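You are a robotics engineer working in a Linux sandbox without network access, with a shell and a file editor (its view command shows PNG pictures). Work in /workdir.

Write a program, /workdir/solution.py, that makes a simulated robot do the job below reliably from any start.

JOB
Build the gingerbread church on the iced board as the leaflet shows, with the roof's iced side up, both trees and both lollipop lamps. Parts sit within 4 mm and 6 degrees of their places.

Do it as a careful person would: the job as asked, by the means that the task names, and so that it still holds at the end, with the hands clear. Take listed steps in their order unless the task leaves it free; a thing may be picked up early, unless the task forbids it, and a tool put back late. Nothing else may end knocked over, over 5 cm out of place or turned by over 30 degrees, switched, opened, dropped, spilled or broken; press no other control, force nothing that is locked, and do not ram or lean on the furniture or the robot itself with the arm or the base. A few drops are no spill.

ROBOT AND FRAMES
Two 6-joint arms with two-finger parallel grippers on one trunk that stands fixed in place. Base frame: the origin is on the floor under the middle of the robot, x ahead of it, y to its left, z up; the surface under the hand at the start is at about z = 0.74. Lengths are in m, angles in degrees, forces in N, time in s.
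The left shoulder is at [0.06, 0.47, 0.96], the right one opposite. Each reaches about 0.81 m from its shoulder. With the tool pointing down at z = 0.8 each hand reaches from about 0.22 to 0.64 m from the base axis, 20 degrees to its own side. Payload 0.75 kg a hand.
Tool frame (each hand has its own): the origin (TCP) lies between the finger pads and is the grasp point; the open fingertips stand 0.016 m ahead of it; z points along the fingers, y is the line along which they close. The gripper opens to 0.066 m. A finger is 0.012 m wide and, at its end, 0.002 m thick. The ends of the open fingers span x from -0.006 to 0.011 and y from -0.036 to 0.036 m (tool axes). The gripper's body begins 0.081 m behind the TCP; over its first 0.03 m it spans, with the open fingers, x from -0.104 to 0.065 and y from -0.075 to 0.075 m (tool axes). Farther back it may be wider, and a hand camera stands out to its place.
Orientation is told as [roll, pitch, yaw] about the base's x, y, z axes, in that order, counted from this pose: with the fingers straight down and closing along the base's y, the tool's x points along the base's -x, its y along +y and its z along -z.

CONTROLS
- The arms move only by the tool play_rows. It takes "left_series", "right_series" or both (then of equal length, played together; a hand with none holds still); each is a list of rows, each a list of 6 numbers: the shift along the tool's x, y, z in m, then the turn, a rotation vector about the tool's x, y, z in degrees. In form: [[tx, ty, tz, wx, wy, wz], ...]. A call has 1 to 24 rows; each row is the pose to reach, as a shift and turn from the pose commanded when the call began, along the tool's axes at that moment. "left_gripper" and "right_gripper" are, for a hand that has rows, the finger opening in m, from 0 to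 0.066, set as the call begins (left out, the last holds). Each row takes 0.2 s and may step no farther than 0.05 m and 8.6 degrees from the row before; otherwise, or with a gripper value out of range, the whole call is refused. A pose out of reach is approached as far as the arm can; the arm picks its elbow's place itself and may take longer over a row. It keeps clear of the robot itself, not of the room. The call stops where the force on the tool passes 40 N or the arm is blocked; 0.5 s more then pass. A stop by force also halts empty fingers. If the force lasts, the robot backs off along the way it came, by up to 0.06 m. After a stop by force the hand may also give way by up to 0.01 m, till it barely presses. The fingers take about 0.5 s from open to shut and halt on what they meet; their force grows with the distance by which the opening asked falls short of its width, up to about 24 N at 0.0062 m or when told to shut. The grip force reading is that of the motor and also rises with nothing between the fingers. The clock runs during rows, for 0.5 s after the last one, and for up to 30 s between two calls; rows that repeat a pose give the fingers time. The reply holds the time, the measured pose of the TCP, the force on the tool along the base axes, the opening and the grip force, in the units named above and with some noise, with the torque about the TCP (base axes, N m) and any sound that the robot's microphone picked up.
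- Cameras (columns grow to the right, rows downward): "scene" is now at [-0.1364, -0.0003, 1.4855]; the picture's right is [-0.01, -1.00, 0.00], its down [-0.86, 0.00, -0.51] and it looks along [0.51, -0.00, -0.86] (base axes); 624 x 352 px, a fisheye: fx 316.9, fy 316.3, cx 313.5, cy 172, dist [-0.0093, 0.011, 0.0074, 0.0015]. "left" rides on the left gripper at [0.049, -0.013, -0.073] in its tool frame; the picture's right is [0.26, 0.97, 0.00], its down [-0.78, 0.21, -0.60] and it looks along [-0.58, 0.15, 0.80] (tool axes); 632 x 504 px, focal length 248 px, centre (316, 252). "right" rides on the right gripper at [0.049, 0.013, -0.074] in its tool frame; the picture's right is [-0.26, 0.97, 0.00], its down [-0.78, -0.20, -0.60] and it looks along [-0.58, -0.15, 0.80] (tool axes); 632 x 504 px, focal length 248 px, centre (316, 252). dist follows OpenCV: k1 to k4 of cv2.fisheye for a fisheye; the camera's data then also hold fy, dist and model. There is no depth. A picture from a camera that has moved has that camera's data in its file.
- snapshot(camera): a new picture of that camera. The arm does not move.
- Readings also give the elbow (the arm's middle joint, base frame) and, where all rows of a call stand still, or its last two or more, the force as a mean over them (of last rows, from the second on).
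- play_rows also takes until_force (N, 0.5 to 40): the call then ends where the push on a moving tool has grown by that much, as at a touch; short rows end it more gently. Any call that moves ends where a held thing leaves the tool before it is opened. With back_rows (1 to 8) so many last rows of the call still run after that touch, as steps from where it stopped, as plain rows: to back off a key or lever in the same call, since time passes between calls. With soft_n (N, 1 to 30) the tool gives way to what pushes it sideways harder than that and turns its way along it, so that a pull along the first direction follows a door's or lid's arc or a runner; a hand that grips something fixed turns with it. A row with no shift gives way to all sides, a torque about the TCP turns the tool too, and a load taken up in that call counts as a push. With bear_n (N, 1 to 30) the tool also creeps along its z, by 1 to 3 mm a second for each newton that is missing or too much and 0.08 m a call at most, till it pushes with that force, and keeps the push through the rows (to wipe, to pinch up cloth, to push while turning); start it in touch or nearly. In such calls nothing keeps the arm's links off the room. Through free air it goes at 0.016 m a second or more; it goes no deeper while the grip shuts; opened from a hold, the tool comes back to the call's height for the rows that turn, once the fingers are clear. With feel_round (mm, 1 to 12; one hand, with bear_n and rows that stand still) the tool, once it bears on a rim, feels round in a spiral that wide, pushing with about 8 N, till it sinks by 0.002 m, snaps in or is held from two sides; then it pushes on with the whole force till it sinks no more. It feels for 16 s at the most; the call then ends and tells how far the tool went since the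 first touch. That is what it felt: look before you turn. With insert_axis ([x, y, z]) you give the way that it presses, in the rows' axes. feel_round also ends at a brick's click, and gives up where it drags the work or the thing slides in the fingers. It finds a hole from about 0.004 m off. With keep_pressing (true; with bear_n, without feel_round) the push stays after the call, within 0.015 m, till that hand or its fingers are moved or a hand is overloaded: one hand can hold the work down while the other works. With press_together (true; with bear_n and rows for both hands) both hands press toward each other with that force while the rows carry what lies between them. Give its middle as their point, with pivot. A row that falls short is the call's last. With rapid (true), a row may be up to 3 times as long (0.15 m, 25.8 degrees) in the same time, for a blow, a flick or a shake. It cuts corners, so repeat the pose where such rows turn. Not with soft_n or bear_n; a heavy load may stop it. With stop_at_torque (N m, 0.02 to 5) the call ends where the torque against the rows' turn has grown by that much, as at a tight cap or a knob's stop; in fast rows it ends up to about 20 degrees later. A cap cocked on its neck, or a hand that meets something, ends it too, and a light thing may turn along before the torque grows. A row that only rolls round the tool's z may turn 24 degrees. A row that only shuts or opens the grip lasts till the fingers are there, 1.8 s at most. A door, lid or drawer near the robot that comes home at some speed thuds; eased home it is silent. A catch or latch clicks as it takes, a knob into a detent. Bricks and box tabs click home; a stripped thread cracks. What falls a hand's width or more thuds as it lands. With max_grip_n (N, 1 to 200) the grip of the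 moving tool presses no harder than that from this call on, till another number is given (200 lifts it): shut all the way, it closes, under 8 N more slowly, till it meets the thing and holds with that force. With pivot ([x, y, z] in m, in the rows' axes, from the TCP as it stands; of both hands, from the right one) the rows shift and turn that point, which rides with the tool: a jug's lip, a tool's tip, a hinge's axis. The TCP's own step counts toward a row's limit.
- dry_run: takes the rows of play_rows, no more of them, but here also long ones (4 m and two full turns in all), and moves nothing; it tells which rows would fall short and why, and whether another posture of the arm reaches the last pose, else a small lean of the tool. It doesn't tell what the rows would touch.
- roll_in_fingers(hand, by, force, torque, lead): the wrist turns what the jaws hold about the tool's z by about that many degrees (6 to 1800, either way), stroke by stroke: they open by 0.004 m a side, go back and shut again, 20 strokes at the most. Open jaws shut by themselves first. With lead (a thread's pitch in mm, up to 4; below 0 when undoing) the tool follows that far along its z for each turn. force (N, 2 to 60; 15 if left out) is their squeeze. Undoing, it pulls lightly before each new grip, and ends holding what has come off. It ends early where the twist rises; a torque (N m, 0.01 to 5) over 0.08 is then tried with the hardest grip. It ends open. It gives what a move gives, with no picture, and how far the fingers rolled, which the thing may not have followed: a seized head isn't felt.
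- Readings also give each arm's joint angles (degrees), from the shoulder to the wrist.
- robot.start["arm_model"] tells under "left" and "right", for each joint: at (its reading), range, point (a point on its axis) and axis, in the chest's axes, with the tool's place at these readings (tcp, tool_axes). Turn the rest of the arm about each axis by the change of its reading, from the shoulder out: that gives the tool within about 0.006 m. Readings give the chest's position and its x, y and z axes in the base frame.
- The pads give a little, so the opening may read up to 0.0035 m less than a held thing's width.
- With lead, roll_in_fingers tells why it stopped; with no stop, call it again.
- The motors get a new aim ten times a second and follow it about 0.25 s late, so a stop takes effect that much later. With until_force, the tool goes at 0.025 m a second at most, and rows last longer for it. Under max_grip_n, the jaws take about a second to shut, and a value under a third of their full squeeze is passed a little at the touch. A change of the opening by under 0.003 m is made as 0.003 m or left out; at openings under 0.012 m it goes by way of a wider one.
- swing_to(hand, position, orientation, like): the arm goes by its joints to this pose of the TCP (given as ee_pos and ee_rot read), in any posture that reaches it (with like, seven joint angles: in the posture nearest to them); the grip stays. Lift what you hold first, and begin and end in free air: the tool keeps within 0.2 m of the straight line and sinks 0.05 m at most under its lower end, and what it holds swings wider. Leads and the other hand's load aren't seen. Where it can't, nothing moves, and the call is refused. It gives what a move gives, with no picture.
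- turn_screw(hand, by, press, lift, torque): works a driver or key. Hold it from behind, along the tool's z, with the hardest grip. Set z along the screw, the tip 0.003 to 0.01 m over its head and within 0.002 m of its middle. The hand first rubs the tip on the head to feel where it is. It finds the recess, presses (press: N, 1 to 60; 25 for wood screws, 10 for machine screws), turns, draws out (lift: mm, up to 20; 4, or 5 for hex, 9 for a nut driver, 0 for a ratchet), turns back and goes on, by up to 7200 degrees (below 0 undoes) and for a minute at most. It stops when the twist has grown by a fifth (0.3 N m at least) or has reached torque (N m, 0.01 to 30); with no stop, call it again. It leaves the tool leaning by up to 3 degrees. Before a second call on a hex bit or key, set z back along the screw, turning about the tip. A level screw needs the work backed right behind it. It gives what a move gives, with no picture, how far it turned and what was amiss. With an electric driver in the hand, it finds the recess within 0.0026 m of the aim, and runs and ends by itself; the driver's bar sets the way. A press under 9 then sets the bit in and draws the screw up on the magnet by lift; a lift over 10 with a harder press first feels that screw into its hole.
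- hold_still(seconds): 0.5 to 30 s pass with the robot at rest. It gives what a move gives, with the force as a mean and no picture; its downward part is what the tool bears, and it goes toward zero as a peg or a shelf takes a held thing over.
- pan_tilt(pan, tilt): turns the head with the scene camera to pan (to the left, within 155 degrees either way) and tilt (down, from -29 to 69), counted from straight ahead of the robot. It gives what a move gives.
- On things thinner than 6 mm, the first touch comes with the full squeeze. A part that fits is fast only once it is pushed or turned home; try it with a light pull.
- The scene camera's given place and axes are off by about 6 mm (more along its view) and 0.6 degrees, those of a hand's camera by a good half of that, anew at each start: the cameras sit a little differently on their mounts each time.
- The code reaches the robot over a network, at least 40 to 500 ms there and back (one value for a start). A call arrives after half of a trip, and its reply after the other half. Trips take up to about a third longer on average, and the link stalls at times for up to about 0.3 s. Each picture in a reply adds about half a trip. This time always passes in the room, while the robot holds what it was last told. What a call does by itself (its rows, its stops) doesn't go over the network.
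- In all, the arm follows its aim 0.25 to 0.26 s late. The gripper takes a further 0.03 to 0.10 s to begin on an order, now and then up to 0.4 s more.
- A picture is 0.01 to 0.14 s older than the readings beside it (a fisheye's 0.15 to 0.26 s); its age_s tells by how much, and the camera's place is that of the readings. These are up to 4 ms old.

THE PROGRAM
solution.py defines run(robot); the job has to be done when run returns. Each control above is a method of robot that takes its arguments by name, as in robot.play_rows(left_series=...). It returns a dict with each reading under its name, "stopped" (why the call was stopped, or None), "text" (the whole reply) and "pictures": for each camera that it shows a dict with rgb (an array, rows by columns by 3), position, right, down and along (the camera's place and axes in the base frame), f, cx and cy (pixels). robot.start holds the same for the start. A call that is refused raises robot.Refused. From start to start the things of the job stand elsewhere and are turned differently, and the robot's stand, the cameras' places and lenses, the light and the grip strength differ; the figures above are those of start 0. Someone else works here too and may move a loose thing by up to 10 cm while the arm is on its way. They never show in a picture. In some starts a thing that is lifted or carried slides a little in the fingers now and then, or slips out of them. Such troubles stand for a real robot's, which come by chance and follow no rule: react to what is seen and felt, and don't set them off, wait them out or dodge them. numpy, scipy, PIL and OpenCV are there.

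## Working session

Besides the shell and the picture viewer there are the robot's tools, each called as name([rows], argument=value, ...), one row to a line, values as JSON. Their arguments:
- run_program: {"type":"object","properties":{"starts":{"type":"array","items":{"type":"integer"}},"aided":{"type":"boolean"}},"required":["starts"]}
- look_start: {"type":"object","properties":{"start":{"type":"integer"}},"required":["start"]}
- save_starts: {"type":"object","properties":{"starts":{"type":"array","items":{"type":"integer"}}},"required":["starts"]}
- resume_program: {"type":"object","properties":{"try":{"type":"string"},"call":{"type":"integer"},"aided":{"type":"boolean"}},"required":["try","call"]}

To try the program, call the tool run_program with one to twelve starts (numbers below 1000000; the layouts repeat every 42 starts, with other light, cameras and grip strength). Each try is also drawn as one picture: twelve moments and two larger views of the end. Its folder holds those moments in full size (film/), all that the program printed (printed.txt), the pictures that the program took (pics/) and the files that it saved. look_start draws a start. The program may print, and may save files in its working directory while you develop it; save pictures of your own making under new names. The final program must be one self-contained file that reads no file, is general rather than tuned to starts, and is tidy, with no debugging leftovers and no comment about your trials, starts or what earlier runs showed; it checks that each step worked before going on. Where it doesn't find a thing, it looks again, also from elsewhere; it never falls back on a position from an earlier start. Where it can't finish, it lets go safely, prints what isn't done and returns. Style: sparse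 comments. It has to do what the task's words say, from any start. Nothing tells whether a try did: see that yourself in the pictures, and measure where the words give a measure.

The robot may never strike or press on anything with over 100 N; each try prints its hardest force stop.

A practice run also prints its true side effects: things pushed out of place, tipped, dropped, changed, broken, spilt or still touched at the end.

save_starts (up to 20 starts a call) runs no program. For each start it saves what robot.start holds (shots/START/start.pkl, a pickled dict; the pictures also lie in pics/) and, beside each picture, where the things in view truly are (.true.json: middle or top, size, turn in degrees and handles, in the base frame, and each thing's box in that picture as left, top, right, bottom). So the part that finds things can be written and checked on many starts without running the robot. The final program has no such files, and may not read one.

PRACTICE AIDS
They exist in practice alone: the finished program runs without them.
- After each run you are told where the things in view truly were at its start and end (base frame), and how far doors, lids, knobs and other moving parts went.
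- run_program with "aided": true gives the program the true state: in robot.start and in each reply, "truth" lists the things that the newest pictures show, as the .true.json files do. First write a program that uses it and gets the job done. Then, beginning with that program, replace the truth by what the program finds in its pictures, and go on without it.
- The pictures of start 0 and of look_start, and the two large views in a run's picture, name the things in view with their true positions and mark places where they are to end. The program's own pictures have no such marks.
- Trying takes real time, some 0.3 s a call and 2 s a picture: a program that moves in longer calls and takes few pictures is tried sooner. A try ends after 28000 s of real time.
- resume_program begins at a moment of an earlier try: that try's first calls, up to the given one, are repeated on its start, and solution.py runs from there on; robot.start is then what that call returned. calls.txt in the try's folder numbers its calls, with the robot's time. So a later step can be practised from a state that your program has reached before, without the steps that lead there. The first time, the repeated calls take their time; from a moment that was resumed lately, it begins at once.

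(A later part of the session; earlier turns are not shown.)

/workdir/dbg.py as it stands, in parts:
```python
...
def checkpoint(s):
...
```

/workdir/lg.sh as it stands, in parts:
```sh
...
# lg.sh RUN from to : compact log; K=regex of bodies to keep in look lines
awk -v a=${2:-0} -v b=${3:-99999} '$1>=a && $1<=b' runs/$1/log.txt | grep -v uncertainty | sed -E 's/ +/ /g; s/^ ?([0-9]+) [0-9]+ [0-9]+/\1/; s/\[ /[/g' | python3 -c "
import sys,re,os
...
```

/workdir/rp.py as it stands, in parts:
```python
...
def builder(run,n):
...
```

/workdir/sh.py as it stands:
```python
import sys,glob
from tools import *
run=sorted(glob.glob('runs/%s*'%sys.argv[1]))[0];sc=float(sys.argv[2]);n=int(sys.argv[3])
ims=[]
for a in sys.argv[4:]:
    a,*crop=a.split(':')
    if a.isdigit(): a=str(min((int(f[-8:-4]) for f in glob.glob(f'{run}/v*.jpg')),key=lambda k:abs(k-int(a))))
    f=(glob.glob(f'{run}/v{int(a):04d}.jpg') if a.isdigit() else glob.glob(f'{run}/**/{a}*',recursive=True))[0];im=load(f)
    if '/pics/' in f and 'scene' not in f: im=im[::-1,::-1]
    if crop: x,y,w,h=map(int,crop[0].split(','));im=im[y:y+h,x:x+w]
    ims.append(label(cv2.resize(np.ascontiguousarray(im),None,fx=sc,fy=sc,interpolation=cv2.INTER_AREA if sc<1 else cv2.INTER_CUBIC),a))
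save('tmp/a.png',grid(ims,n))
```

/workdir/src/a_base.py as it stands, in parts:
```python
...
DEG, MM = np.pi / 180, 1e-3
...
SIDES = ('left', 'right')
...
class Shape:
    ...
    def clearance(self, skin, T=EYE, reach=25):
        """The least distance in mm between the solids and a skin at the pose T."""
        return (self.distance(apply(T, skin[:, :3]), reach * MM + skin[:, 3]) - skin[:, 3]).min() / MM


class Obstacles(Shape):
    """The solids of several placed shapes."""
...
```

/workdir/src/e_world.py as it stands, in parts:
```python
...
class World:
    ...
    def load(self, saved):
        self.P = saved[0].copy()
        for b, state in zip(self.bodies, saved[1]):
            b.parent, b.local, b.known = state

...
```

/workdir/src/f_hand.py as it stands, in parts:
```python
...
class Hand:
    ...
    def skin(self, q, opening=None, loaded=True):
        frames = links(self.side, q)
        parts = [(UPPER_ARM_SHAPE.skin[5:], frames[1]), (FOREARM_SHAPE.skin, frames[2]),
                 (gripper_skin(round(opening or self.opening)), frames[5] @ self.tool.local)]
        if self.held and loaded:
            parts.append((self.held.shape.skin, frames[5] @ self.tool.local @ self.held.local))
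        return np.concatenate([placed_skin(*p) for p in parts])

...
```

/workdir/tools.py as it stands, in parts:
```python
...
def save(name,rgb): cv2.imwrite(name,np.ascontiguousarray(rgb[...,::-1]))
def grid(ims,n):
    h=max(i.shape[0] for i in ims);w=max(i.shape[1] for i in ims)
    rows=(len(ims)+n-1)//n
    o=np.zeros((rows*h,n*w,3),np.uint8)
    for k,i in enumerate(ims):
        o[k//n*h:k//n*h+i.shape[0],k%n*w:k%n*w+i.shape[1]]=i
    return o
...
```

```bash
cd /workdir && awk '$1>=823 && $1<=935' runs/062_start85/log.txt | grep -v uncert | sed -E 's/ +/ /g; s/^ ?([0-9]+) [0-9]+ [0-9]+/\1/' | grep -vE " sink | grip " | cut -c1-130; sed -n 825,940p runs/062_start85/calls.txt | cut -c1-100 | grep -v snapshot | awk '{printf "%s %s %s; ", $1,$2,$3}' | cut -c1-1500
```

```text
823 look l bo0:76/131 nawa3:60/34 nawa4:64/47 ga5:62/68 ga6:59/51 ropa7:58/10 ropa8:69/358 caca9:68/38 lotowa10:68/67 lotowa11:60/
824 look r bo0:61/198 ga5:77/40 ga6:55/16 ropa8:77/191 lotrha14:60/83 lotrha15:62/100 uptrha16:70/130 uptrha17:55/88 
824 placed 17 upper tree half [ -0.8 -0.8 0.3 mm 0.0 -0.0 0.1 deg] true-est [4.8 0.5 0.1] tilt 0 yaw -180.0
827 checkpoint 827
827 ===== 18 lollipop
829 look l letr1:67/468 lo21:79/84 lo22:82/95 
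829 confirm lollipop True true-est - 
829 plan NONE 
831 look l bo0:69/52 letr1:69/520 nawa4:57/25 ga5:72/17 lotowa10:71/18 lotowa11:74/37 uptowa13:58/85 lo22:78/118 
831 confirm lollipop True true-est [ 6.7 -0.3 0.2] tilt 90 yaw 77.0 
833 look l bo0:69/50 letr1:68/409 nawa4:64/16 lotowa10:74/16 lotowa11:73/56 uptowa13:69/17 lo22:78/126 
835 line l off [ 0.9 -0.7 -0.1 mm -0.0 -0.1 0.0 deg] f [1.4 1.3 2.2] 
836 line l off [ 0.1 0.1 0.5 mm -0.1 -0.0 -0.0 deg] f [0.8 0.3 2. ] 
837 take lollipop [ 1.4 0.0 0.4 mm -0.0 0.3 0.0 deg] (8.5s)
838 line l off [ -0.7 -0.4 0.4 mm -0.1 -0.0 0.0 deg] f [-1.5 -0.5 -4.1] 
841 line l off [ 5.1 -5.1 15.2 mm -0.7 -0.9 0.2 deg] f [0. 0.2 5.5] (7.0s)
841 lose lollipop 
845 line l off [ 1.1 0.2 1.2 mm 0.3 0.0 0.0 deg] f [ 9.3 -7.3 -2.3] 
847 look l bo0:55/24 ritr2:68/388 nawa3:47/40 ga5:71/54 ropa7:77/167 lotowa10:58/91 lotowa11:64/88 uptowa12:55/35 
847 hunt lollipop [538. 29. 748.] 0.76 [-0.21 0.98 0.06] [4.8 0.4 0.7] tilt 90 yaw 12.0 
850 look l ritr2:57/398 lo22:76/126 
852 look l ritr2:61/471 lo22:76/163 
852 confirm lollipop True true-est [ 5. -0.1 -0. ] tilt 90 yaw 12.0 (9.9s)
852 search lollipop (14.2s)
852 put_aside True (69.6s)
852 plan NONE 
854 look l ritr2:63/187 nawa3:45/42 ga6:74/70 ropa7:71/93 lo22:75/108 
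854 confirm lollipop True true-est [4.9 0.1 0.2] tilt 90 yaw 12.0 
856 look l bo0:69/12 ritr2:57/227 nawa3:45/35 ga6:74/55 ropa7:71/29 lo22:71/104 
858 line l off [ 0.3 0.1 1.2 mm -0.0 0.1 0.4 deg] f [-7.9 4.7 2.9] 
859 line l off [ 2.6 1.2 2.4 mm -0.1 -0.1 0.4 deg] f [-9. 6.3 5. ] 
860 line l off [ 2.1 -0.3 1.2 mm -0.1 -0.2 0.1 deg] f [ 8.9 -5.3 -4. ] 
861 line l off [ 3.0 1.4 2.2 mm -0.1 -0.2 0.1 deg] f [-8.2 8. 5.4] 
862 line l off [ 0.2 -1.2 1.9 mm -0.1 -0.1 0.4 deg] f [10.1 -5.9 -4.7] 
863 line l off [ 3.2 2.1 2.4 mm -0.2 -0.2 0.2 deg] f [-10.1 7.2 4.9] 
864 take lollipop [ -1.9 -0.0 -0.4 mm -0.0 -0.3 0.0 deg] (13.6s)
865 line l off [ 1.3 -0.3 0.5 mm -0.0 -0.2 0.2 deg] f [ 9.7 -5.6 -4.9] 
868 line l off [ -1.7 -2.8 0.7 mm 0.1 -0.2 0.1 deg] f [-2.4 -2.3 2.4] 
868 lose lollipop 
872 line l off [ -1.7 -2.9 -0.3 mm -0.1 0.0 -0.2 deg] f [ 0.3 -1.1 -3.3] 
875 look l letr1:68/209 lo21:80/99 
875 hunt lollipop [379. 595. 744.] 0.81 [-0.65 0.76 0.03] - 
878 look l letr1:51/336 lo21:75/96 lo22:79/117 
880 look l letr1:69/174 lo21:70/118 lo22:80/115 
880 confirm lollipop True true-est - (12.2s)
880 search lollipop (20.8s)
880 put_aside True (74.8s)
880 plan l [-7. 0. 69.] dir [ 0.71 -0.01 -0.71] release [ -0.0 0.0 4.2 mm -0.0 -0.0 165.7 deg] cost 34.4 
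884 look l letr1:54/182 lo21:78/117 lo22:78/128 
886 line l off [ -0.5 -1.6 -0.4 mm -0.0 -0.0 0.1 deg] f [0.8 1.5 1.7] 
887 line l off [ -0.5 -0.5 -0.4 mm 0.2 -0.1 -0.1 deg] f [-1.7 -0.1 2.1] 
888 take lollipop [ -0.2 0.0 0.8 mm 0.0 -0.2 0.0 deg] (15.4s)
889 line l off [ -0.8 -1.2 -0.3 mm 0.1 0.2 0.3 deg] f [ 1.9 2.4 -4.4] 
889 plan l [-6. 0. 69.] dir [ 0.71 -0.01 -0.71] release [ -0.0 0.0 4.2 mm -0.0 -0.0 165.0 deg] cost 0.2 
893 look l bo0:77/76 ga5:64/32 ropa8:54/85 lotowa10:62/99 lotowa11:78/86 uptowa13:69/57 lo22:65/118 
893 watch NOVIEW 
893 watch NOVIEW 
893 watch NOVIEW 
893 measure_held lollipop in hand [ -5.5 -0.2 69.0 mm 1.1 135.3 -0.9 deg] true-est [6.2 0. 0.1] tilt 1 yaw -1.0 
894 line l off [ 0.2 -0.1 -0.7 mm 0.3 0.1 -0.0 deg] f [ 0.8 -0.2 1.8] part [ -0.3 -0.2 11.6 mm -0.1 0.3 0.0 deg]
895 look r 
901 peck lollipop 9 through (12.7s)
902 look r 
903 look l bo0:78/64 ga5:51/52 ropa8:50/60 lotowa10:61/61 lotowa11:76/53 uptowa13:72/36 lotrha14:57/10 uptrha16:57/20 lo22:62/98 
903 watch NOVIEW 
903 watch NOVIEW 
903 watch NOVIEW 
903 measure_held lollipop in hand [ -4.8 -0.2 68.8 mm 1.2 135.0 -0.9 deg] true-est [6.3 0.7 0.5] tilt 1 yaw -2.0 (5.4s)
905 look r 
907 look r 
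914 line l off [ 0.7 -0.1 0.4 mm 0.2 0.2 -0.1 deg] f [-2.5 7.6 0.8] 
915 look r 
916 look l bo0:78/60 ga5:77/70 ropa8:74/115 lotowa10:60/46 lotowa11:77/73 uptowa13:72/47 uptrha16:83/32 lo22:72/107 
916 placed 18 lollipop [ -0.1 0.3 0.0 mm -1.0 -2.3 0.8 deg] true-est -
918 checkpoint 918
918 ===== 19 lollipop
920 look l letr1:60/136 lo21:76/113 
920 confirm lollipop True true-est [ 7.3 -1. -0.6] tilt 92 yaw 52.0 
920 plan l [-12. -0. 62.] dir [ 0.87 0.01 -0.5 ] release [ 0.0 0.0 4.2 mm -0.0 -0.0 -30.8 deg] cost 4.3 
923 look l letr1:53/292 lo21:76/134 
925 line l off [ -3.2 -2.1 1.1 mm -0.2 0.3 0.2 deg] f [-3.5 -2. 2.7] 
926 line l off [ -2.3 -1.2 0.7 mm -0.2 0.2 0.3 deg] f [-3.5 -2. 3.6] 
927 take lollipop [ 0.2 0.0 -0.7 mm 0.0 0.2 -0.0 deg] (11.0s)
928 line l off [ -0.0 0.1 1.0 mm 0.2 -0.1 0.1 deg] f [ 1.3 0.6 -3.4] 
928 plan l [-13. -0. 62.] dir [ 0.87 0.01 -0.5 ] release [ 0.0 0.0 4.2 mm -0.0 -0.0 -30.0 deg] cost 0.0 
931 look l bo0:71/75 letr1:71/27 nawa4:58/95 ga5:80/60 ga6:82/26 ropa8:77/139 lotowa10:68/121 lotowa11:48/45 uptowa13:56/18 lotrha
934 look r bo0:63/59 ropa8:56/71 caca9:63/33 lotowa10:80/51 uptowa12:34/28 uptowa13:58/38 lotrha14:77/98 uptrha16:59/71 ca19:59/18
825 1904.3 s; 826 1909.8 s; 827 1911.5 s; 828 1914.3 s; 830 1918.1 s; 832 1920.8 s; 834 1924.0 s; 835 1925.8 s; 836 1927.9 s; 837 1930.3 s; 838 1932.8 s; 839 1946.1 s; 840 1950.2 s; 841 1953.6 s; 842 1954.5 s; 843 1955.8 s; 844 1957.0 s; 845 1959.8 s; 846 1962.7 s; 848 1970.1 s; 849 1971.5 s; 851 1975.2 s; 853 1977.9 s; 855 1980.8 s; 857 1984.5 s; 858 1986.2 s; 859 1988.4 s; 860 1990.1 s; 861 1992.3 s; 862 1994.0 s; 863 1996.2 s; 864 1998.7 s; 865 2001.3 s; 866 2016.8 s; 867 2019.5 s; 868 2023.1 s; 869 2024.0 s; 870 2025.4 s; 871 2026.7 s; 872 2029.5 s; 873 2035.1 s; 874 2038.8 s; 876 2046.2 s; 877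 2050.2 s; 879 2054.9 s; 881 2061.3 s; 882 2066.7 s; 883 2069.2 s; 885 2072.8 s; 886 2074.6 s; 887 2076.8 s; 888 2079.7 s; 889 2082.2 s; 890 2088.6 s; 891 2093.9 s; 892 2096.2 s; 894 2102.4 s; 896 2104.4 s; 897 2105.4 s; 898 2106.3 s; 899 2107.2 s; 900 2108.2 s; 901 2109.8 s; 904 2117.0 s; 906 2120.1 s; 908 2123.3 s; 909 2126.3 s; 910 2129.2 s; 911 2130.2 s; 912 2131.7 s; 913 2132.9 s; 914 2135.6 s; 917 2141.9 s; 918 2143.9 s; 919 2146.8 s; 921 2152.9 s; 922 2154.1 s; 924 2157.0 s; 925 2158.7 s; 926 2160.9 s; 927 2164.0 s; 928 2166.6 s; 929 2172.2 s; 930 2174.1 s; 932 2181.2 s; 933 2182.9 s; 935 2187.4 s; 937 2192.4 s; 939 2195.0 s; 
```

```bash
cd /workdir && sed -n 150,220p dbg.py; cat rp.py; grep -n "UPPER_ARM_SHAPE\|FOREARM_SHAPE" -A3 src/b_shapes.py | head -40; grep -n "class Obstacles" -A40 src/*.py | cut -d- -f3- | head -60
```

```text
traced('inspect', lambda s, r: 'done')
traced('seat', lambda s, r, *a, **k: '')
traced('lose', lambda s, r, b: b.kind)
traced('search', lambda s, r, b: b.kind)
traced('measure_held', lambda s, r, hand, *a, **k: '%s in hand %s true-est %s' % (hand.held.kind, six(inv(hand.held.local)), true_error(s, hand.held)))
traced('carry', lambda s, r, *a: '')
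traced('close_on', lambda s, r, *a: '')
traced('uncertainty', lambda s, r, e: '%.2f' % r)
traced('draw_board_near', lambda s, r: '%s %.1f' % (s.board.pose[:3, 3] * 1000, heading(s.board.pose)))


inner_follow, MOVES = Motion.follow, []


def follow(s, hand, path, *a, **k):
    q0 = hand.joints.q.copy()
    inner_follow(s, hand, path, *a, **k)
    if sys._getframe(1).f_code.co_name == 'peck':
        say('line', show_line(s, 0, hand, forward(hand.side, path[-1])))
    MOVES.append((TAP.n, hand.side, q0, np.array(path) - hand.joints.local, hand.command.copy(), hand.joints.q.copy(), hand.held and hand.held.kind))


Motion.follow = follow


def run(robot):
    global TAP, ALL_GOALS
    TAP = Tap(robot)
    state = STATE and pickle.loads(zlib.decompress(base64.b64decode(STATE)))
    if state:
        TAP.start = {**state['start'], 'pictures': {c: {**p, 'rgb': np.zeros(p['rgb'], np.uint8)} for c, p in state['start']['pictures'].items()}}
    builder = Builder(TAP)
    ALL_GOALS = list(builder.goals)
    builder.goals = [g for k, g in enumerate(ALL_GOALS) if k not in SKIP]
    try:
        if state:
            restore(builder, state)
            builder.survey = builder.draw_board_near = lambda: None
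        try:
            builder.build()
        except Failed as e:
            print('Giving up:', e)
        builder.finish()
        for k, g in enumerate(ALL_GOALS):
            if g.part:
                say('final', k, g.kind, six(inv(g.at) @ g.part.local), 'miss %.2f' % g.miss())
        if TAP.truth:
            for name in ('scene', 'left', 'right'):
                TAP.snapshot(camera=name)
                say('truth', name, TAP.truth)
    except SystemExit:
        pass
    except Exception:
        say(traceback.format_exc())
        print(traceback.format_exc()[-600:])
    pickle.dump(MOVES, open('moves.pkl', 'wb'))
    say('end', [h.joints.local / DEG for h in builder.hands])
    print('calls', TAP.n, 'real %.0f s' % (time.time() - TAP.t0), 'cpu %.0f' % time.process_time())
"""Offline access to a run's pictures with the world of a checkpoint."""
from dev import *
import json
class Still:
    class Refused(Exception): pass
def builder(run,n):
    st=pickle.load(open(f'runs/{run}/state{n:04d}.pkl','rb'));R=Still()
    R.start={**st['start'],'pictures':{c:{**p,'rgb':np.zeros(p['rgb'],np.uint8)} for c,p in st['start']['pictures'].items()}}
    B=Builder(R);W=B.world;W.P=st['P'].copy()
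    for b,(parent,local,known) in zip(W.bodies,st['bodies']): b.parent,b.local,b.known=None if parent is None else W.bodies[parent],local,known
    for g,k in zip(B.goals,st['parts']): g.part=None if k is None else W.bodies[k]
    for h,(values,held,q) in zip(B.hands,st['hands']):
        vars(h).update({k:v for k,v in values.items() if np.shape(v)==np.shape(getattr(h,k))});h.held,h.joints.q=None if held is None else W.bodies[held],q
    vars(B).update(st['own']);B.run=run
    calls=[l.split() for l in open(f'runs/{run}/calls.txt')];ids=[int(c[0]) for c in calls if 'snapshot' in c[-1]]
    B.files=dict(zip(ids,[f for f in sorted(glob.glob(f'runs/{run}/pics/*.json'),key=lambda f:int(os.path.basename(f).split('_')[0])) if '/000_' not in f and 'true' not in f]))
    B.moves=pickle.load(open(f'runs/{run}/moves.pkl','rb'))
    return B
def shot(B,n):
    f=B.files[n];d=json.load(open(f));d['rgb']=load(f[:-4]+'png');side=f[:-5].split('_')[-1];hand=B.hands[SIDES.index(side)]
    for m in B.moves:
        if m[0]<=n: B.hands[SIDES.index(m[1])].joints.q=m[5]
    B.robot.snapshot=lambda camera:{'pictures':{camera:d}}
    return hand
123:PALM_SHAPE, UPPER_ARM_SHAPE, FOREARM_SHAPE = robot_part(*PALM), link_part((0, 0), (10, 320), 32), link_part((0, -10), (0, 315), 30)
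124-
125-
126-def gripper(tool, opening):
src/a_base.py:241:class Obstacles(Shape):
    """The solids of several placed shapes."""

    def __init__(self, placed):
        super().__init__()
        planes = [s.planes[..., :3] @ T[:3, :3].T for s, T in placed]
        self.planes = np.concatenate([np.dstack([n, s.planes[..., 3] + n @ T[:3, 3]]) for n, (s, T) in zip(planes, placed)])
        self.balls = np.concatenate([placed_skin(s.balls, T) for s, T in placed])


def placed_skin(skin, T):
    return np.c_[apply(T, skin[:, :3]), skin[:, 3]]


class Scenery:
    """Shapes at given poses, as seen from one eye point."""

    def __init__(self, placed, eye):
        self.placed = placed
        self.normals = np.concatenate([s.planes[..., :3] @ T[:3, :3].T for s, T in placed]).astype(np.float32)
        self.heights = np.concatenate([s.planes[..., 3] - s.planes[..., :3] @ apply(inv(T), eye) for s, T in placed])
        self.heights = self.heights.astype(np.float32)
        self.centres = np.concatenate([apply(T, s.balls[:, :3]) for s, T in placed]) - eye
        radii = np.concatenate([s.balls[:, 3] for s, _ in placed])
        tangent = dot(self.centres, self.centres) - radii ** 2
        self.cone = np.where(tangent > 0, np.sqrt(np.abs(tangent)), -9).astype(np.float32)
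        self.hue = np.r_[np.concatenate([s.solid_hue for s, _ in placed]), ANY]
        self.backdrop = (radii > 150 * MM) & (self.hue[:-1] != BLACK)
        self.owner = np.r_[np.concatenate([np.full(len(s.balls), k) for k, (s, _) in enumerate(placed)]), -1]

    def owner_of(self, shape, T):
        return next((k for k, (s, at) in enumerate(self.placed) if s is shape and np.allclose(at, T)), -2)

    def cast(self, rays):
        """Depth and index of the first solid along each unit ray (-1 for none). Slabs hide nothing that lies on them."""
        rays = rays.astype(np.float32)
        i, j = np.nonzero(rays @ self.centres.T.astype(np.float32) > self.cone)
        rate = dot(self.normals[j], rays[i, None])
        t = self.heights[j] / np.where(rate == 0, 1e-9, rate)
        enter, leave = np.where(rate < 0, t, -9).max(1, initial=-9), np.where(rate < 0, 9, t).min(1, initial=9)
        hit = np.nonzero((enter < leave) & (enter > 0))[0]
```

```bash
cd /workdir && python3 sh.py 062_start85 0.45 4 831 847 850 854 856 875 884 893 903 916 931 934
```

```text
(no output)
```

View /workdir/tmp/a.png

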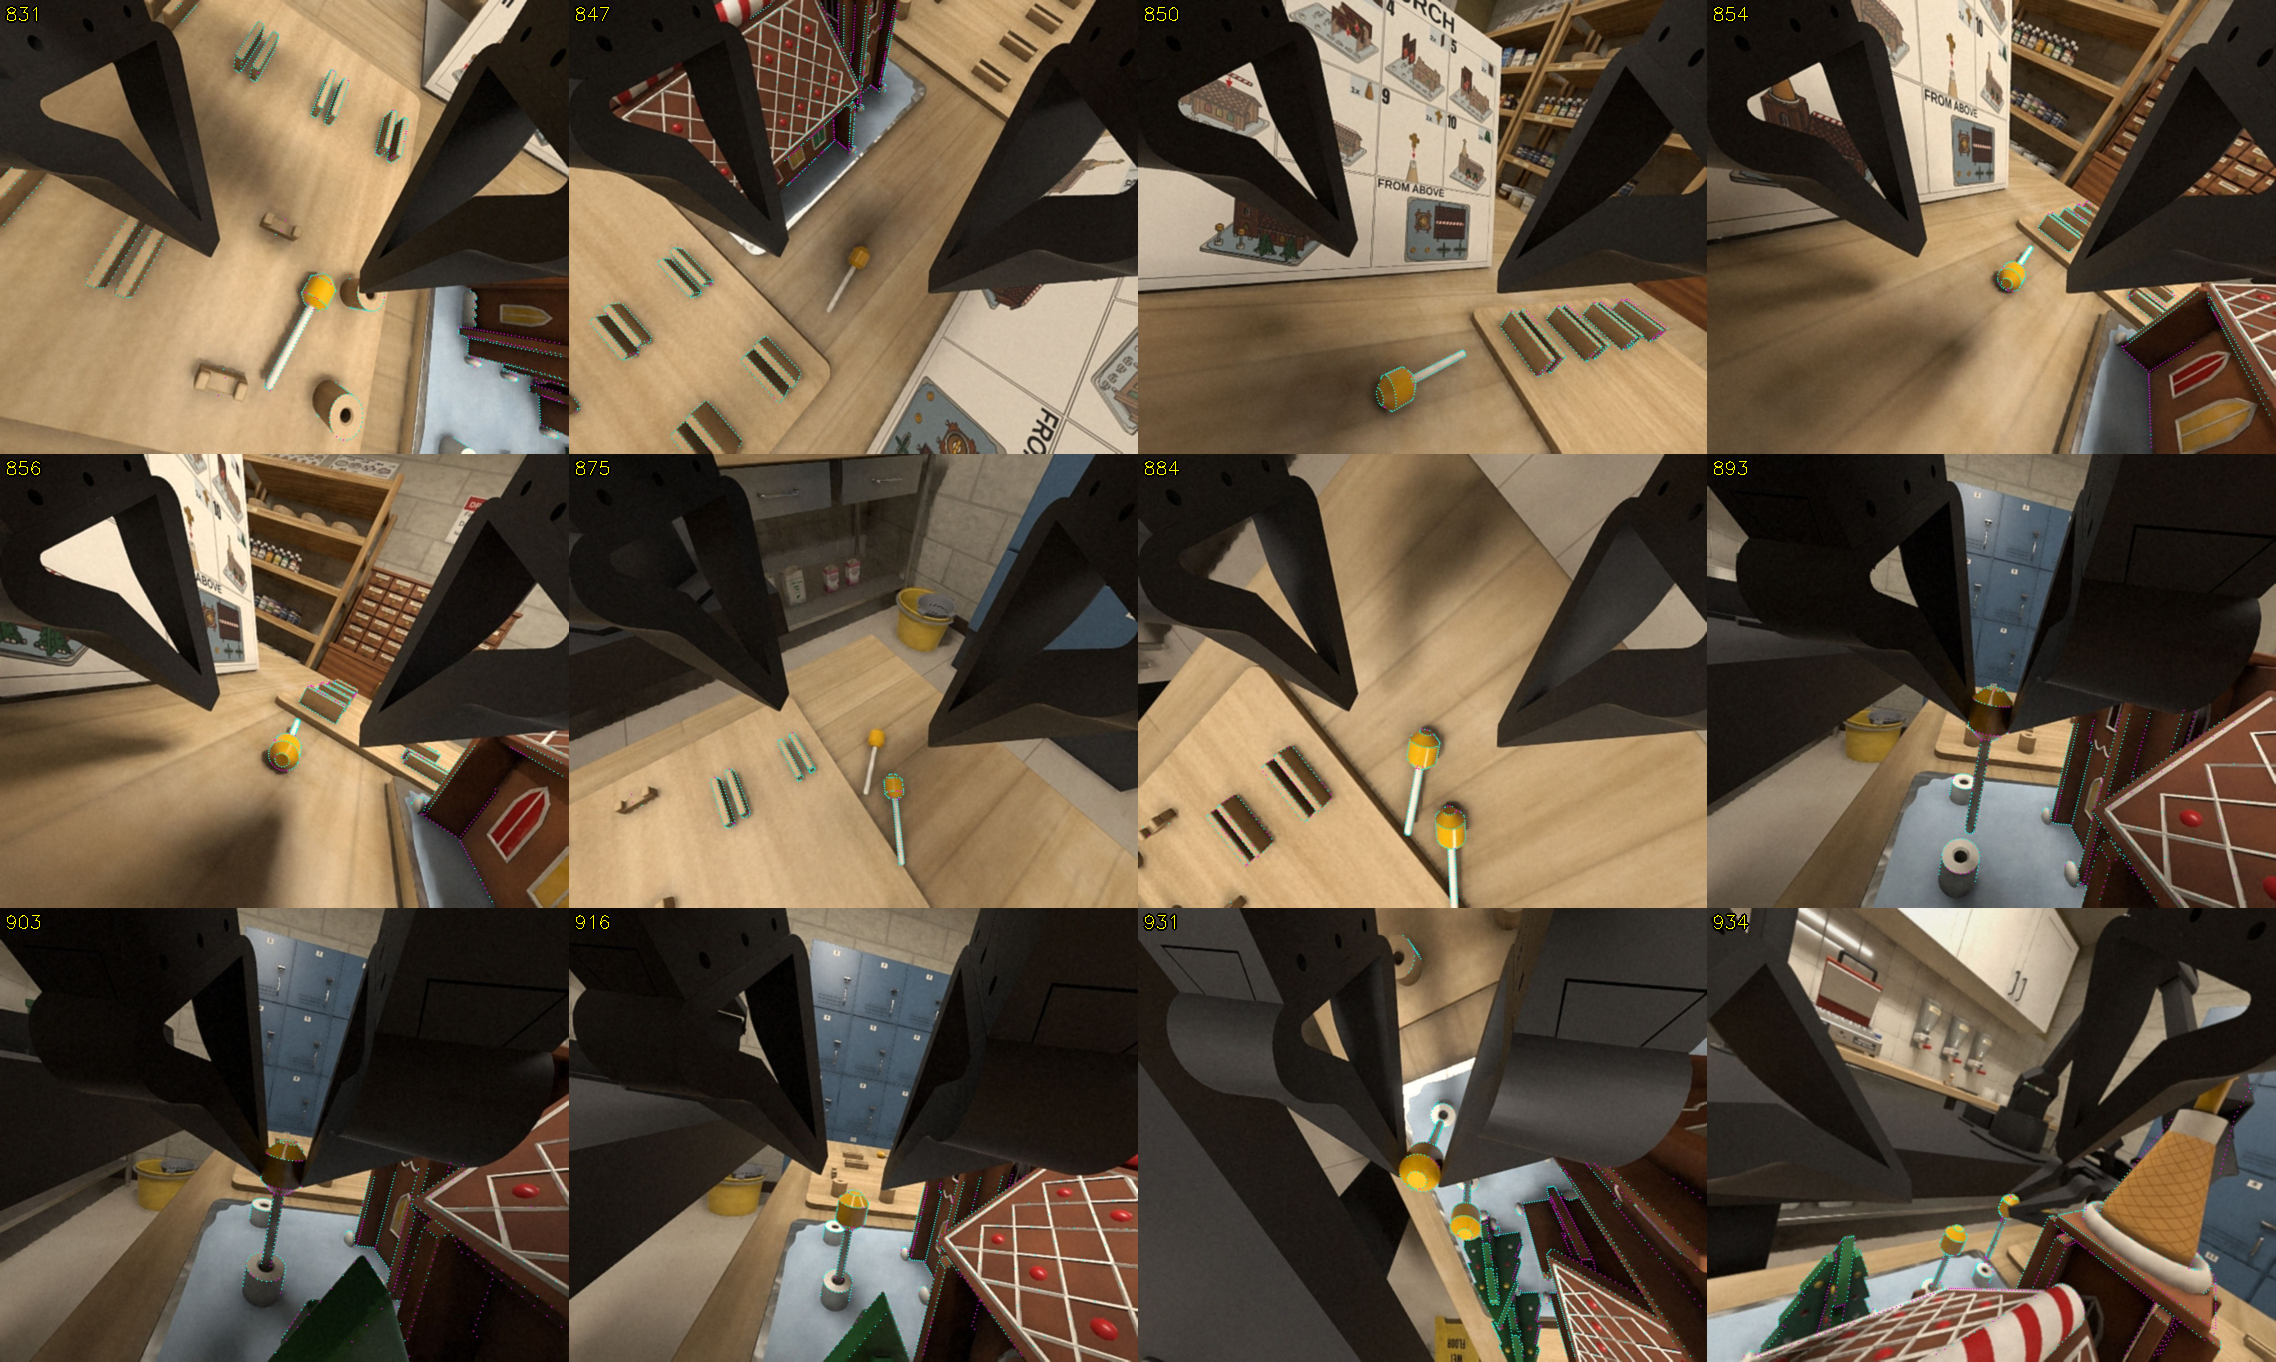

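```bash
cd /workdir && cat > clr.py <<'EOF'
"""Clearance of the commanded and reached postures of a run against the world of a checkpoint."""
from rp import *
run,cp,a,b=sys.argv[1],int(sys.argv[2]),int(sys.argv[3]),int(sys.argv[4])
B=builder(run,cp)
for n,side,q0,path,cmd,q1,held in B.moves:
    if a<=n<=b:
        h=B.hands[SIDES.index(side)];res=[]
        for p in B.things:
            if p.known and p.kind!=held:
                o=Obstacles([(p.shape,p.pose)])
                c=min(o.clearance(h.skin(q+h.joints.local,20,False),reach=30) for q in path[::2].tolist()+[path[-1]] for q in [np.array(q)])
                if c<10: res.append('%s %.0f'%(p.kind,c))
        print(n,side,held,(path[-1]/DEG).round(0),res)
EOF
python3 clr.py 062_start85 827 836 870
```

```text
836 left None [-12.  21. 129. -25.  33.  23.] ['left tray 2', 'lollipop 1']
838 left lollipop [-12.  14. 128. -21.  40.  18.] ['left tray 4']
840 left lollipop [ -42.   58.   43.   11.   65. -137.] ['cross 0']
841 left lollipop [ -42.   62.   45.   12.   60. -138.] ['roof panel 3', 'cross -26', 'spire 2']
842 left lollipop [ -42.   62.   43.   12.   61. -138.] ['cross -23', 'spire 10']
845 left None [ -42.   55.   46.   12.   64. -139.] ['cross -22']
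846 left None [ -44.   47.   54.    3.   54. -161.] ['cross 8']
849 left None [-38.  43.  71. -14.  33.   5.] ['cross 3']
851 left None [-30.  56.  52. -40.  54.  50.] ['cross 5']
853 left None [-27.  53.  62. -38.  58.  53.] []
855 left None [-26.  55.  66. -55.  51.  79.] []
858 left None [-28.  58.  63. -56.  50.  78.] []
859 left None [-29.  62.  59. -56.  49.  77.] ['gable 4', 'roof panel 4']
860 left None [-28.  58.  63. -56.  50.  78.] ['gable 8', 'roof panel 9']
861 left None [-29.  62.  59. -56.  49.  77.] ['gable 4', 'roof panel 5']
862 left None [-28.  58.  63. -56.  50.  78.] ['gable 8', 'roof panel 9']
863 left None [-29.  62.  59. -56.  49.  77.] ['gable 5', 'roof panel 5']
865 left lollipop [-30.  57.  60. -54.  51.  73.] ['roof panel 7']
867 left lollipop [ 50.  28. 116. -46.  65. 124.] []
868 left lollipop [ 50.  37. 115. -48.  60. 130.] []
869 left lollipop [ 50.  36. 116. -49.  60. 130.] []
```

```bash
cd /workdir && awk '$1>=455 && $1<=520' runs/062_start86/log.txt | grep -v uncert | sed -E 's/ +/ /g; s/^ ?([0-9]+) [0-9]+ [0-9]+/\1/' | cut -c1-190 | head -60; tail -12 runs/062_start86/printed.txt
```

```text
455 line l off [ -0.1 -0.4 -0.2 mm -0.0 0.1 0.2 deg] f [ 1.7 -2.4 1.3] part [ 0.7 -0.3 10.0 mm -0.1 -0.0 0.2 deg]
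456 sink part [ 0.2 -0.5 3.6 mm -0.1 -0.0 0.2 deg] step 6.5 f [ 1.2 -1. 1.9] 
457 sink part [ -0.3 -0.5 0.7 mm -0.1 0.3 0.2 deg] step 1.5 f [-2.4 4.1 2.8] 
458 sink part [ 0.3 -0.6 0.5 mm 0.0 0.2 0.1 deg] step 1.5 f [-0.3 1.8 3.5] 
459 sink part [ 1.0 -0.2 0.3 mm 0.1 -0.0 0.1 deg] step 1.5 f [-0.9 -1.1 3.3] 
460 sink part [ 1.2 -0.1 -0.1 mm 0.2 0.1 0.0 deg] step 1.5 f [-1.1 1.8 3.5] 
460 peck roof panel 7 CAUGHT (16.1s)
461 look r bo0:55/88 ritr2:67/349 nawa3:75/29 nawa4:67/107 ga5:74/19 ga6:58/138 ropa7:68/317 ca19:72/12 
463 grip l 9.2 -> 10.1 0.1 N 
464 grip l 15 -> 15.1 0.0 N 
465 line l off [ 0.9 0.1 -0.7 mm -0.0 -0.2 0.4 deg] f [ 5.9 -10.2 -2.4] 
466 look r bo0:52/89 ritr2:66/354 nawa3:74/34 nawa4:63/108 ga5:81/16 ga6:62/152 ropa7:67/322 ca19:73/10 
467 look l bo0:50/148 nawa3:53/175 nawa4:61/136 ga5:64/75 ga6:59/30 ropa7:70/155 
467 placed 8 roof panel [ 0.1 0.3 0.5 mm -0.3 -0.1 -0.3 deg] true-est [5. 3.7 0.2] tilt 45 yaw 91.0
470 checkpoint 470
470 ===== 9 roof panel
470 plan l [-58. -0. 71.] dir [ 0.26 -0. -0.97] release [ 0.0 0.1 -0.4 mm 18.0 -0.0 -0.0 deg] cost 10.5 
472 look l letr1:63/266 ropa8:64/210 caca9:63/97 lo21:66/58 lo22:61/108 
473 grip l 22 -> 22.2 0.0 N 
474 line l off [ -0.2 -0.3 0.0 mm -0.0 -0.3 -0.1 deg] f [ 0.3 -0.5 2.8] 
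475 line l off [ 1.5 0.4 -0.6 mm -0.1 -0.2 0.2 deg] f [-3.3 0.1 2. ] 
476 grip l 0 -> 4.6 17.5 N 
476 take roof panel [ -1.6 -0.0 1.8 mm -0.0 -0.1 -0.0 deg] (9.3s)
477 !! play_rows stopped in row 7 (left hand): the held thing left the tool; the commanded pose is now the measured one None ['stopped in row 7 (left hand): the held thing left the tool; the
478 anchor left adrift False off [ 0.02 -0.01 0.02 -0.07 0.09 0.09] 
478 FAILED in line the left arm stopped: stopped in row 7 (left hand): the held thing left the tool; the commanded pose is now the measured one
478 FAILED in carry the left arm stopped: stopped in row 7 (left hand): the held thing left the tool; the commanded pose is now the measured one
479 checkpoint 479
479 ===== 9 roof panel
479 plan l [-56. -0. 70.] dir [ 0.26 -0. -0.97] release [ -0.0 0.1 -0.4 mm 18.0 -0.0 -0.0 deg] cost 5.1 
482 look l bo0:63/170 nawa4:67/91 ga5:74/121 ropa7:55/157 ropa8:12/104 lotowa10:63/156 uptowa12:48/66 uptowa13:65/61 
485 look r bo0:62/280 nawa4:84/72 ga5:83/70 ga6:71/50 ropa8:30/320 lotowa10:79/16 lotrha14:78/108 lotrha15:81/118 ca19:80/143 (5.5s)
487 look r bo0:64/140 ritr2:37/58 nawa4:80/236 ga5:75/110 ga6:64/100 ropa8:26/350 lotowa10:57/173 lotowa11:66/105 uptowa12:70/24 uptowa13:64/121 ca19:73/170 (7.2s)
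490 look r bo0:67/207 nawa4:86/83 ga5:82/72 ga6:74/56 ropa8:27/257 lotowa10:63/90 lotowa11:77/158 uptowa13:76/90 lo21:75/39 (11.8s)
490 FAILED in measure_held things do not look as expected around the held roof panel
490 FAILED in carry things do not look as expected around the held roof panel
494 checkpoint 494
494 ===== 9 roof panel
494 plan l [-56. -0. 70.] dir [ 0.26 -0. -0.97] release [ 0.0 0.1 -0.4 mm 18.0 -0.0 -0.0 deg] cost 5.1 
497 look l bo0:62/180 nawa4:67/85 ga5:74/118 ropa7:54/145 ropa8:11/97 lotowa10:67/160 uptowa12:48/69 uptowa13:66/62 
500 look r bo0:74/196 nawa4:80/92 ga5:80/86 ga6:49/59 ropa8:25/338 lotowa10:59/45 lotowa11:74/90 uptowa13:74/24 lo21:82/33 (6.0s)
504 look r bo0:69/311 nawa4:81/89 ga5:78/60 ga6:72/65 ropa7:80/30 ropa8:40/402 lotowa10:69/25 lotowa11:82/65 ca19:80/107 (6.1s)
508 look r bo0:60/321 nawa4:85/56 ga5:82/56 ga6:78/54 ropa8:20/265 lotowa10:67/96 lotowa11:77/86 uptowa13:74/47 lotrha15:82/40 ca19:73/103 lo21:70/15 (15.4s)
508 FAILED in measure_held things do not look as expected around the held roof panel
508 FAILED in carry things do not look as expected around the held roof panel
512 checkpoint 512
512 ===== 9 roof panel
512 plan l [-56. -0. 70.] dir [ 0.26 -0. -0.97] release [ 0.0 0.1 -0.4 mm 18.0 -0.0 -0.0 deg] cost 5.1 
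515 look l bo0:62/185 nawa4:67/75 ga5:75/109 ropa7:56/139 ropa8:12/95 lotowa10:67/155 uptowa12:47/69 uptowa13:66/62 
518 look r bo0:64/251 nawa4:85/65 ga5:81/64 ga6:70/37 ropa8:25/385 lotowa10:63/173 lotowa11:76/148 uptowa13:69/127 lotrha14:83/127 lotrha15:83/125 ca19:66/33 lo21:77/111 (11.0s)
520 look r bo0:67/341 ritr2:73/147 nawa4:85/59 ga5:81/76 ga6:72/54 ropa8:20/295 lotowa10:76/24 lotowa11:75/27 lotrha14:81/123 (10.7s)
Not done: roof panel is not in its place.
Not done: cap is not in its place.
Not done: candy cane is not in its place.
Not done: spire is not in its place.
Not done: cross is not in its place.
Not done: lower tree half is not in its place.
Not done: lower tree half is not in its place.
Not done: upper tree half is not in its place.
Not done: upper tree half is not in its place.
Not done: lollipop is not in its place.
Not done: lollipop is not in its place.
calls 593 real 1742 s cpu 253
```

```bash
cd /workdir && grep -E "^ *477 " runs/062_start86/log.txt | cut -c1-900; python3 - <<'EOF'
import pickle
for n in (479,494,512):
    st=pickle.load(open(f'runs/062_start86/state{n:04d}.pkl','rb'))
    print(n,[{k:v for k,v in h[0].items() if k in('opening','force','width')} for h in st['hands']])
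EOF
grep -h "left the tool" runs/0[45]*/log.txt runs/06*/log.txt | grep '!!' | wc -l; for f in $(grep -l "left the tool" runs/0[56]*/log.txt); do echo $f $(grep -h "left the tool" $f | grep '!!' | cut -c1-5) $(grep -h -A4 "!!.*left the tool" $f | grep -E "lose|FAILED in (carry|seat|take|strai)" | cut -c16-60); done; python3 sh.py 062_start86 0.5 3 472 482 485
```

```text
 477  1115 1307 !! play_rows stopped in row 7 (left hand): the held thing left the tool; the commanded pose is now the measured one None ['stopped in row 7 (left hand): the held thing left the tool; the commanded pose is now the measured one'] [0.334, 0.4305, 0.8535] [0.3743, -0.4444, 1.0724]
479 [{'opening': 0.8, 'force': 0.1}, {'width': np.float64(10.2), 'opening': 65.69999999999999, 'force': 0.0}]
494 [{'opening': 0.8, 'force': 0.1}, {'width': np.float64(10.2), 'opening': 65.69999999999999, 'force': 0.0}]
512 [{'opening': 0.8, 'force': 0.0}, {'width': np.float64(10.2), 'opening': 65.69999999999999, 'force': 0.1}]
12
runs/050_start70/log.txt 45 FAILED in close_on the left arm stopped: sto FAILED in take the left arm stopped: stopped
runs/051_start60/log.txt 852 1009
runs/051_start70/log.txt 46
runs/051_start80/log.txt 820 1055
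runs/051_start81/log.txt 854 982
runs/058_start45/log.txt 378 FAILED in seat the left arm stopped: stopped
runs/062_start111/log.txt 593 595 FAILED in close_on the left arm stopped: sto FAILED in take the left arm stopped: stopped lose cross
runs/062_start86/log.txt 477 FAILED in carry the left arm stopped: stoppe
```

View /workdir/tmp/a.png

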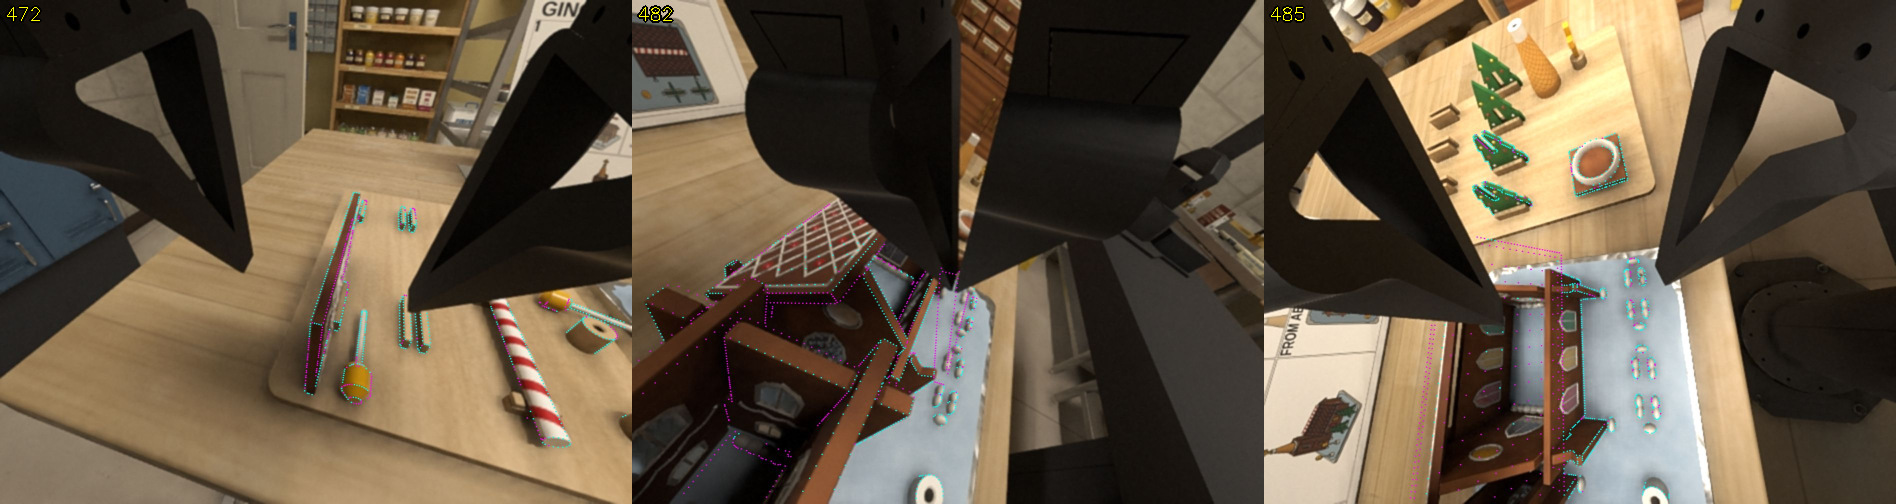

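```bash
cd /workdir && grep "truth" runs/062_start86/log.txt | grep -oE "\{'name': 'roof[^}]*\}" | head -4; ls runs/062_start86/film; python3 - <<'EOF'
from tools import *
import glob
fs=sorted(glob.glob('runs/062_start86/film/*'))
save('tmp/a.png',grid([load(f) for f in fs[-4:]],2))
EOF
awk '$1>=585 && $1<=612' runs/062_start111/log.txt | grep -v uncert | sed -E 's/ +/ /g; s/^ ?([0-9]+) [0-9]+ [0-9]+/\1/' | cut -c1-170 | head -40;  awk '$1>=372 && $1<=384' runs/058_start45/log.txt | grep -v uncert | sed -E 's/ +/ /g; s/^ ?([0-9]+) [0-9]+ [0-9]+/\1/' | cut -c1-170 | head -40
```

```text
{'name': 'roof panel', 'centre': [0.39, 0.426, 0.785], 'size': [0.146, 0.006, 0.074], 'yaw': 0.0, 'tilt': 6, 'foot_top_z': [0.748, 0.823]}
{'name': 'roof panel', 'centre': [0.47, -0.011, 0.836], 'size': [0.146, 0.006, 0.074], 'yaw': 91.0, 'tilt': 45, 'foot_top_z': [0.808, 0.865]}
{'name': 'roof panel', 'centre': [0.39, 0.426, 0.785], 'size': [0.146, 0.006, 0.074], 'yaw': 0.0, 'tilt': 6, 'foot_top_z': [0.748, 0.823]}
{'name': 'roof panel', 'centre': [0.47, -0.011, 0.836], 'size': [0.146, 0.006, 0.074], 'yaw': 91.0, 'tilt': 45, 'foot_top_z': [0.808, 0.865]}
00_0s.png
01_36s.png
02_92s.png
03_141s.png
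04_223s.png
05_354s.png
06_554s.png
07_723s.png
08_900s.png
09_1064s.png
10_1321s.png
11_1526s.png
585 look l nawa3:65/33 nawa4:68/36 ga5:72/18 ga6:80/48 ropa7:72/250 ropa8:49/106 caca9:68/98 cr18:79/103 ca19:78/84 sp20:73/39 
585 measure_held cross in hand [ -0.0 -11.3 42.1 mm -110.5 -110.0 -30.0 deg] true-est - (8.2s)
587 look l bo0:75/17 ga5:82/19 ga6:79/11 ropa7:67/207 caca9:73/19 cr18:77/91 lo21:83/58 
588 grip l 24 -> 23.2 0.0 N 
589 line l off [ 0.5 0.3 0.2 mm 0.0 0.2 -0.0 deg] f [ 0.7 -0.1 1.9] 
590 line l off [ 2.1 1.5 2.9 mm -0.1 0.2 0.2 deg] f [0.3 2.7 6.4] 
591 line l off [ 0.0 -0.1 -0.7 mm 0.0 0.0 0.2 deg] f [ 4.5 -5.6 -1.6] 
592 line l off [ -0.0 0.7 -1.2 mm 0.2 -0.0 0.1 deg] f [-3.6 7.9 0.9] 
593 !! play_rows stopped in row 2 (left hand): the held thing left the tool; the commanded pose is now the measured one None ['stopped in row 2 (left hand): the held thin
594 anchor left adrift False off [0. 0. 0. 0. 0. 0.] 
594 FAILED in grip the left arm stopped: stopped in row 2 (left hand): the held thing left the tool; the commanded pose is now the measured one
594 FAILED in close_on the left arm stopped: stopped in row 2 (left hand): the held thing left the tool; the commanded pose is now the measured one
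594 FAILED in take the left arm stopped: stopped in row 2 (left hand): the held thing left the tool; the commanded pose is now the measured one
594 FAILED in carry the left arm stopped: stopped in row 2 (left hand): the held thing left the tool; the commanded pose is now the measured one
595 !! play_rows stopped in row 10 (right hand): the held thing left the tool; the commanded pose is now the measured one None ['stopped in row 10 (right hand): the held 
596 anchor left adrift False off [-0.01 -0.04 0.06 -0. -0.02 0. ] 
596 lose cross 
599 checkpoint 599
599 ===== 13 cross
602 look l bo0:67/184 nawa3:76/25 nawa4:78/45 ga6:78/47 ropa7:68/137 ropa8:68/135 caca9:73/31 
604 look l ritr2:70/68 ga5:78/17 ga6:82/14 ropa7:66/261 ropa8:72/12 caca9:75/72 
608 look r bo0:45/65 nawa3:71/22 ga6:77/28 ropa7:67/81 
612 look l bo0:68/342 nawa3:74/45 nawa4:68/71 ga5:79/47 ga6:73/63 ropa7:81/39 ropa8:75/289 caca9:70/25 lotowa10:68/71 lotowa11:80/37 uptowa13:53/20 
372 sink part [ 0.6 -0.2 1.2 mm -0.0 -0.1 -0.1 deg] step 1.5 f [0.8 1. 2.7] 
373 sink part [ 0.6 -0.1 -0.1 mm -0.0 -0.1 -0.1 deg] step 1.5 f [0.6 0. 1.7] 
374 sink part [ 0.9 -0.5 -1.3 mm -0.0 -0.2 -0.1 deg] step 1.5 f [0.9 0.2 2.4] 
375 sink part [ 0.4 -0.8 -2.4 mm 0.0 -0.3 -0.1 deg] step 2.0 f [ 0.6 -1.8 2.5] 
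375 peck lollipop 9 through (6.2s)
376 look r bo0:66/180 letr1:67/129 nawa3:77/231 nawa4:78/63 caca9:65/79 lo21:55/35 lo22:55/115 
377 line l off [ 0.2 -0.2 0.1 mm -0.2 0.1 0.1 deg] f [ 3.7 -4.6 -2.2] part [ 0.6 -0.6 -2.1 mm 3.0 0.7 0.1 deg] 
378 !! play_rows stopped in row 8 (left hand): the held thing left the tool; the commanded pose is now the measured one None ['stopped in row 8 (left hand): the held thin
379 anchor left adrift False off [-0.02 0. -0.03 0.03 0.13 -0.03] 
379 FAILED in line the left arm stopped: stopped in row 8 (left hand): the held thing left the tool; the commanded pose is now the measured one
379 FAILED in seat the left arm stopped: stopped in row 8 (left hand): the held thing left the tool; the commanded pose is now the measured one
379 PROBLEM the left arm stopped: stopped in row 8 (left hand): the held thing left the tool; the commanded pose is now the measured one
```

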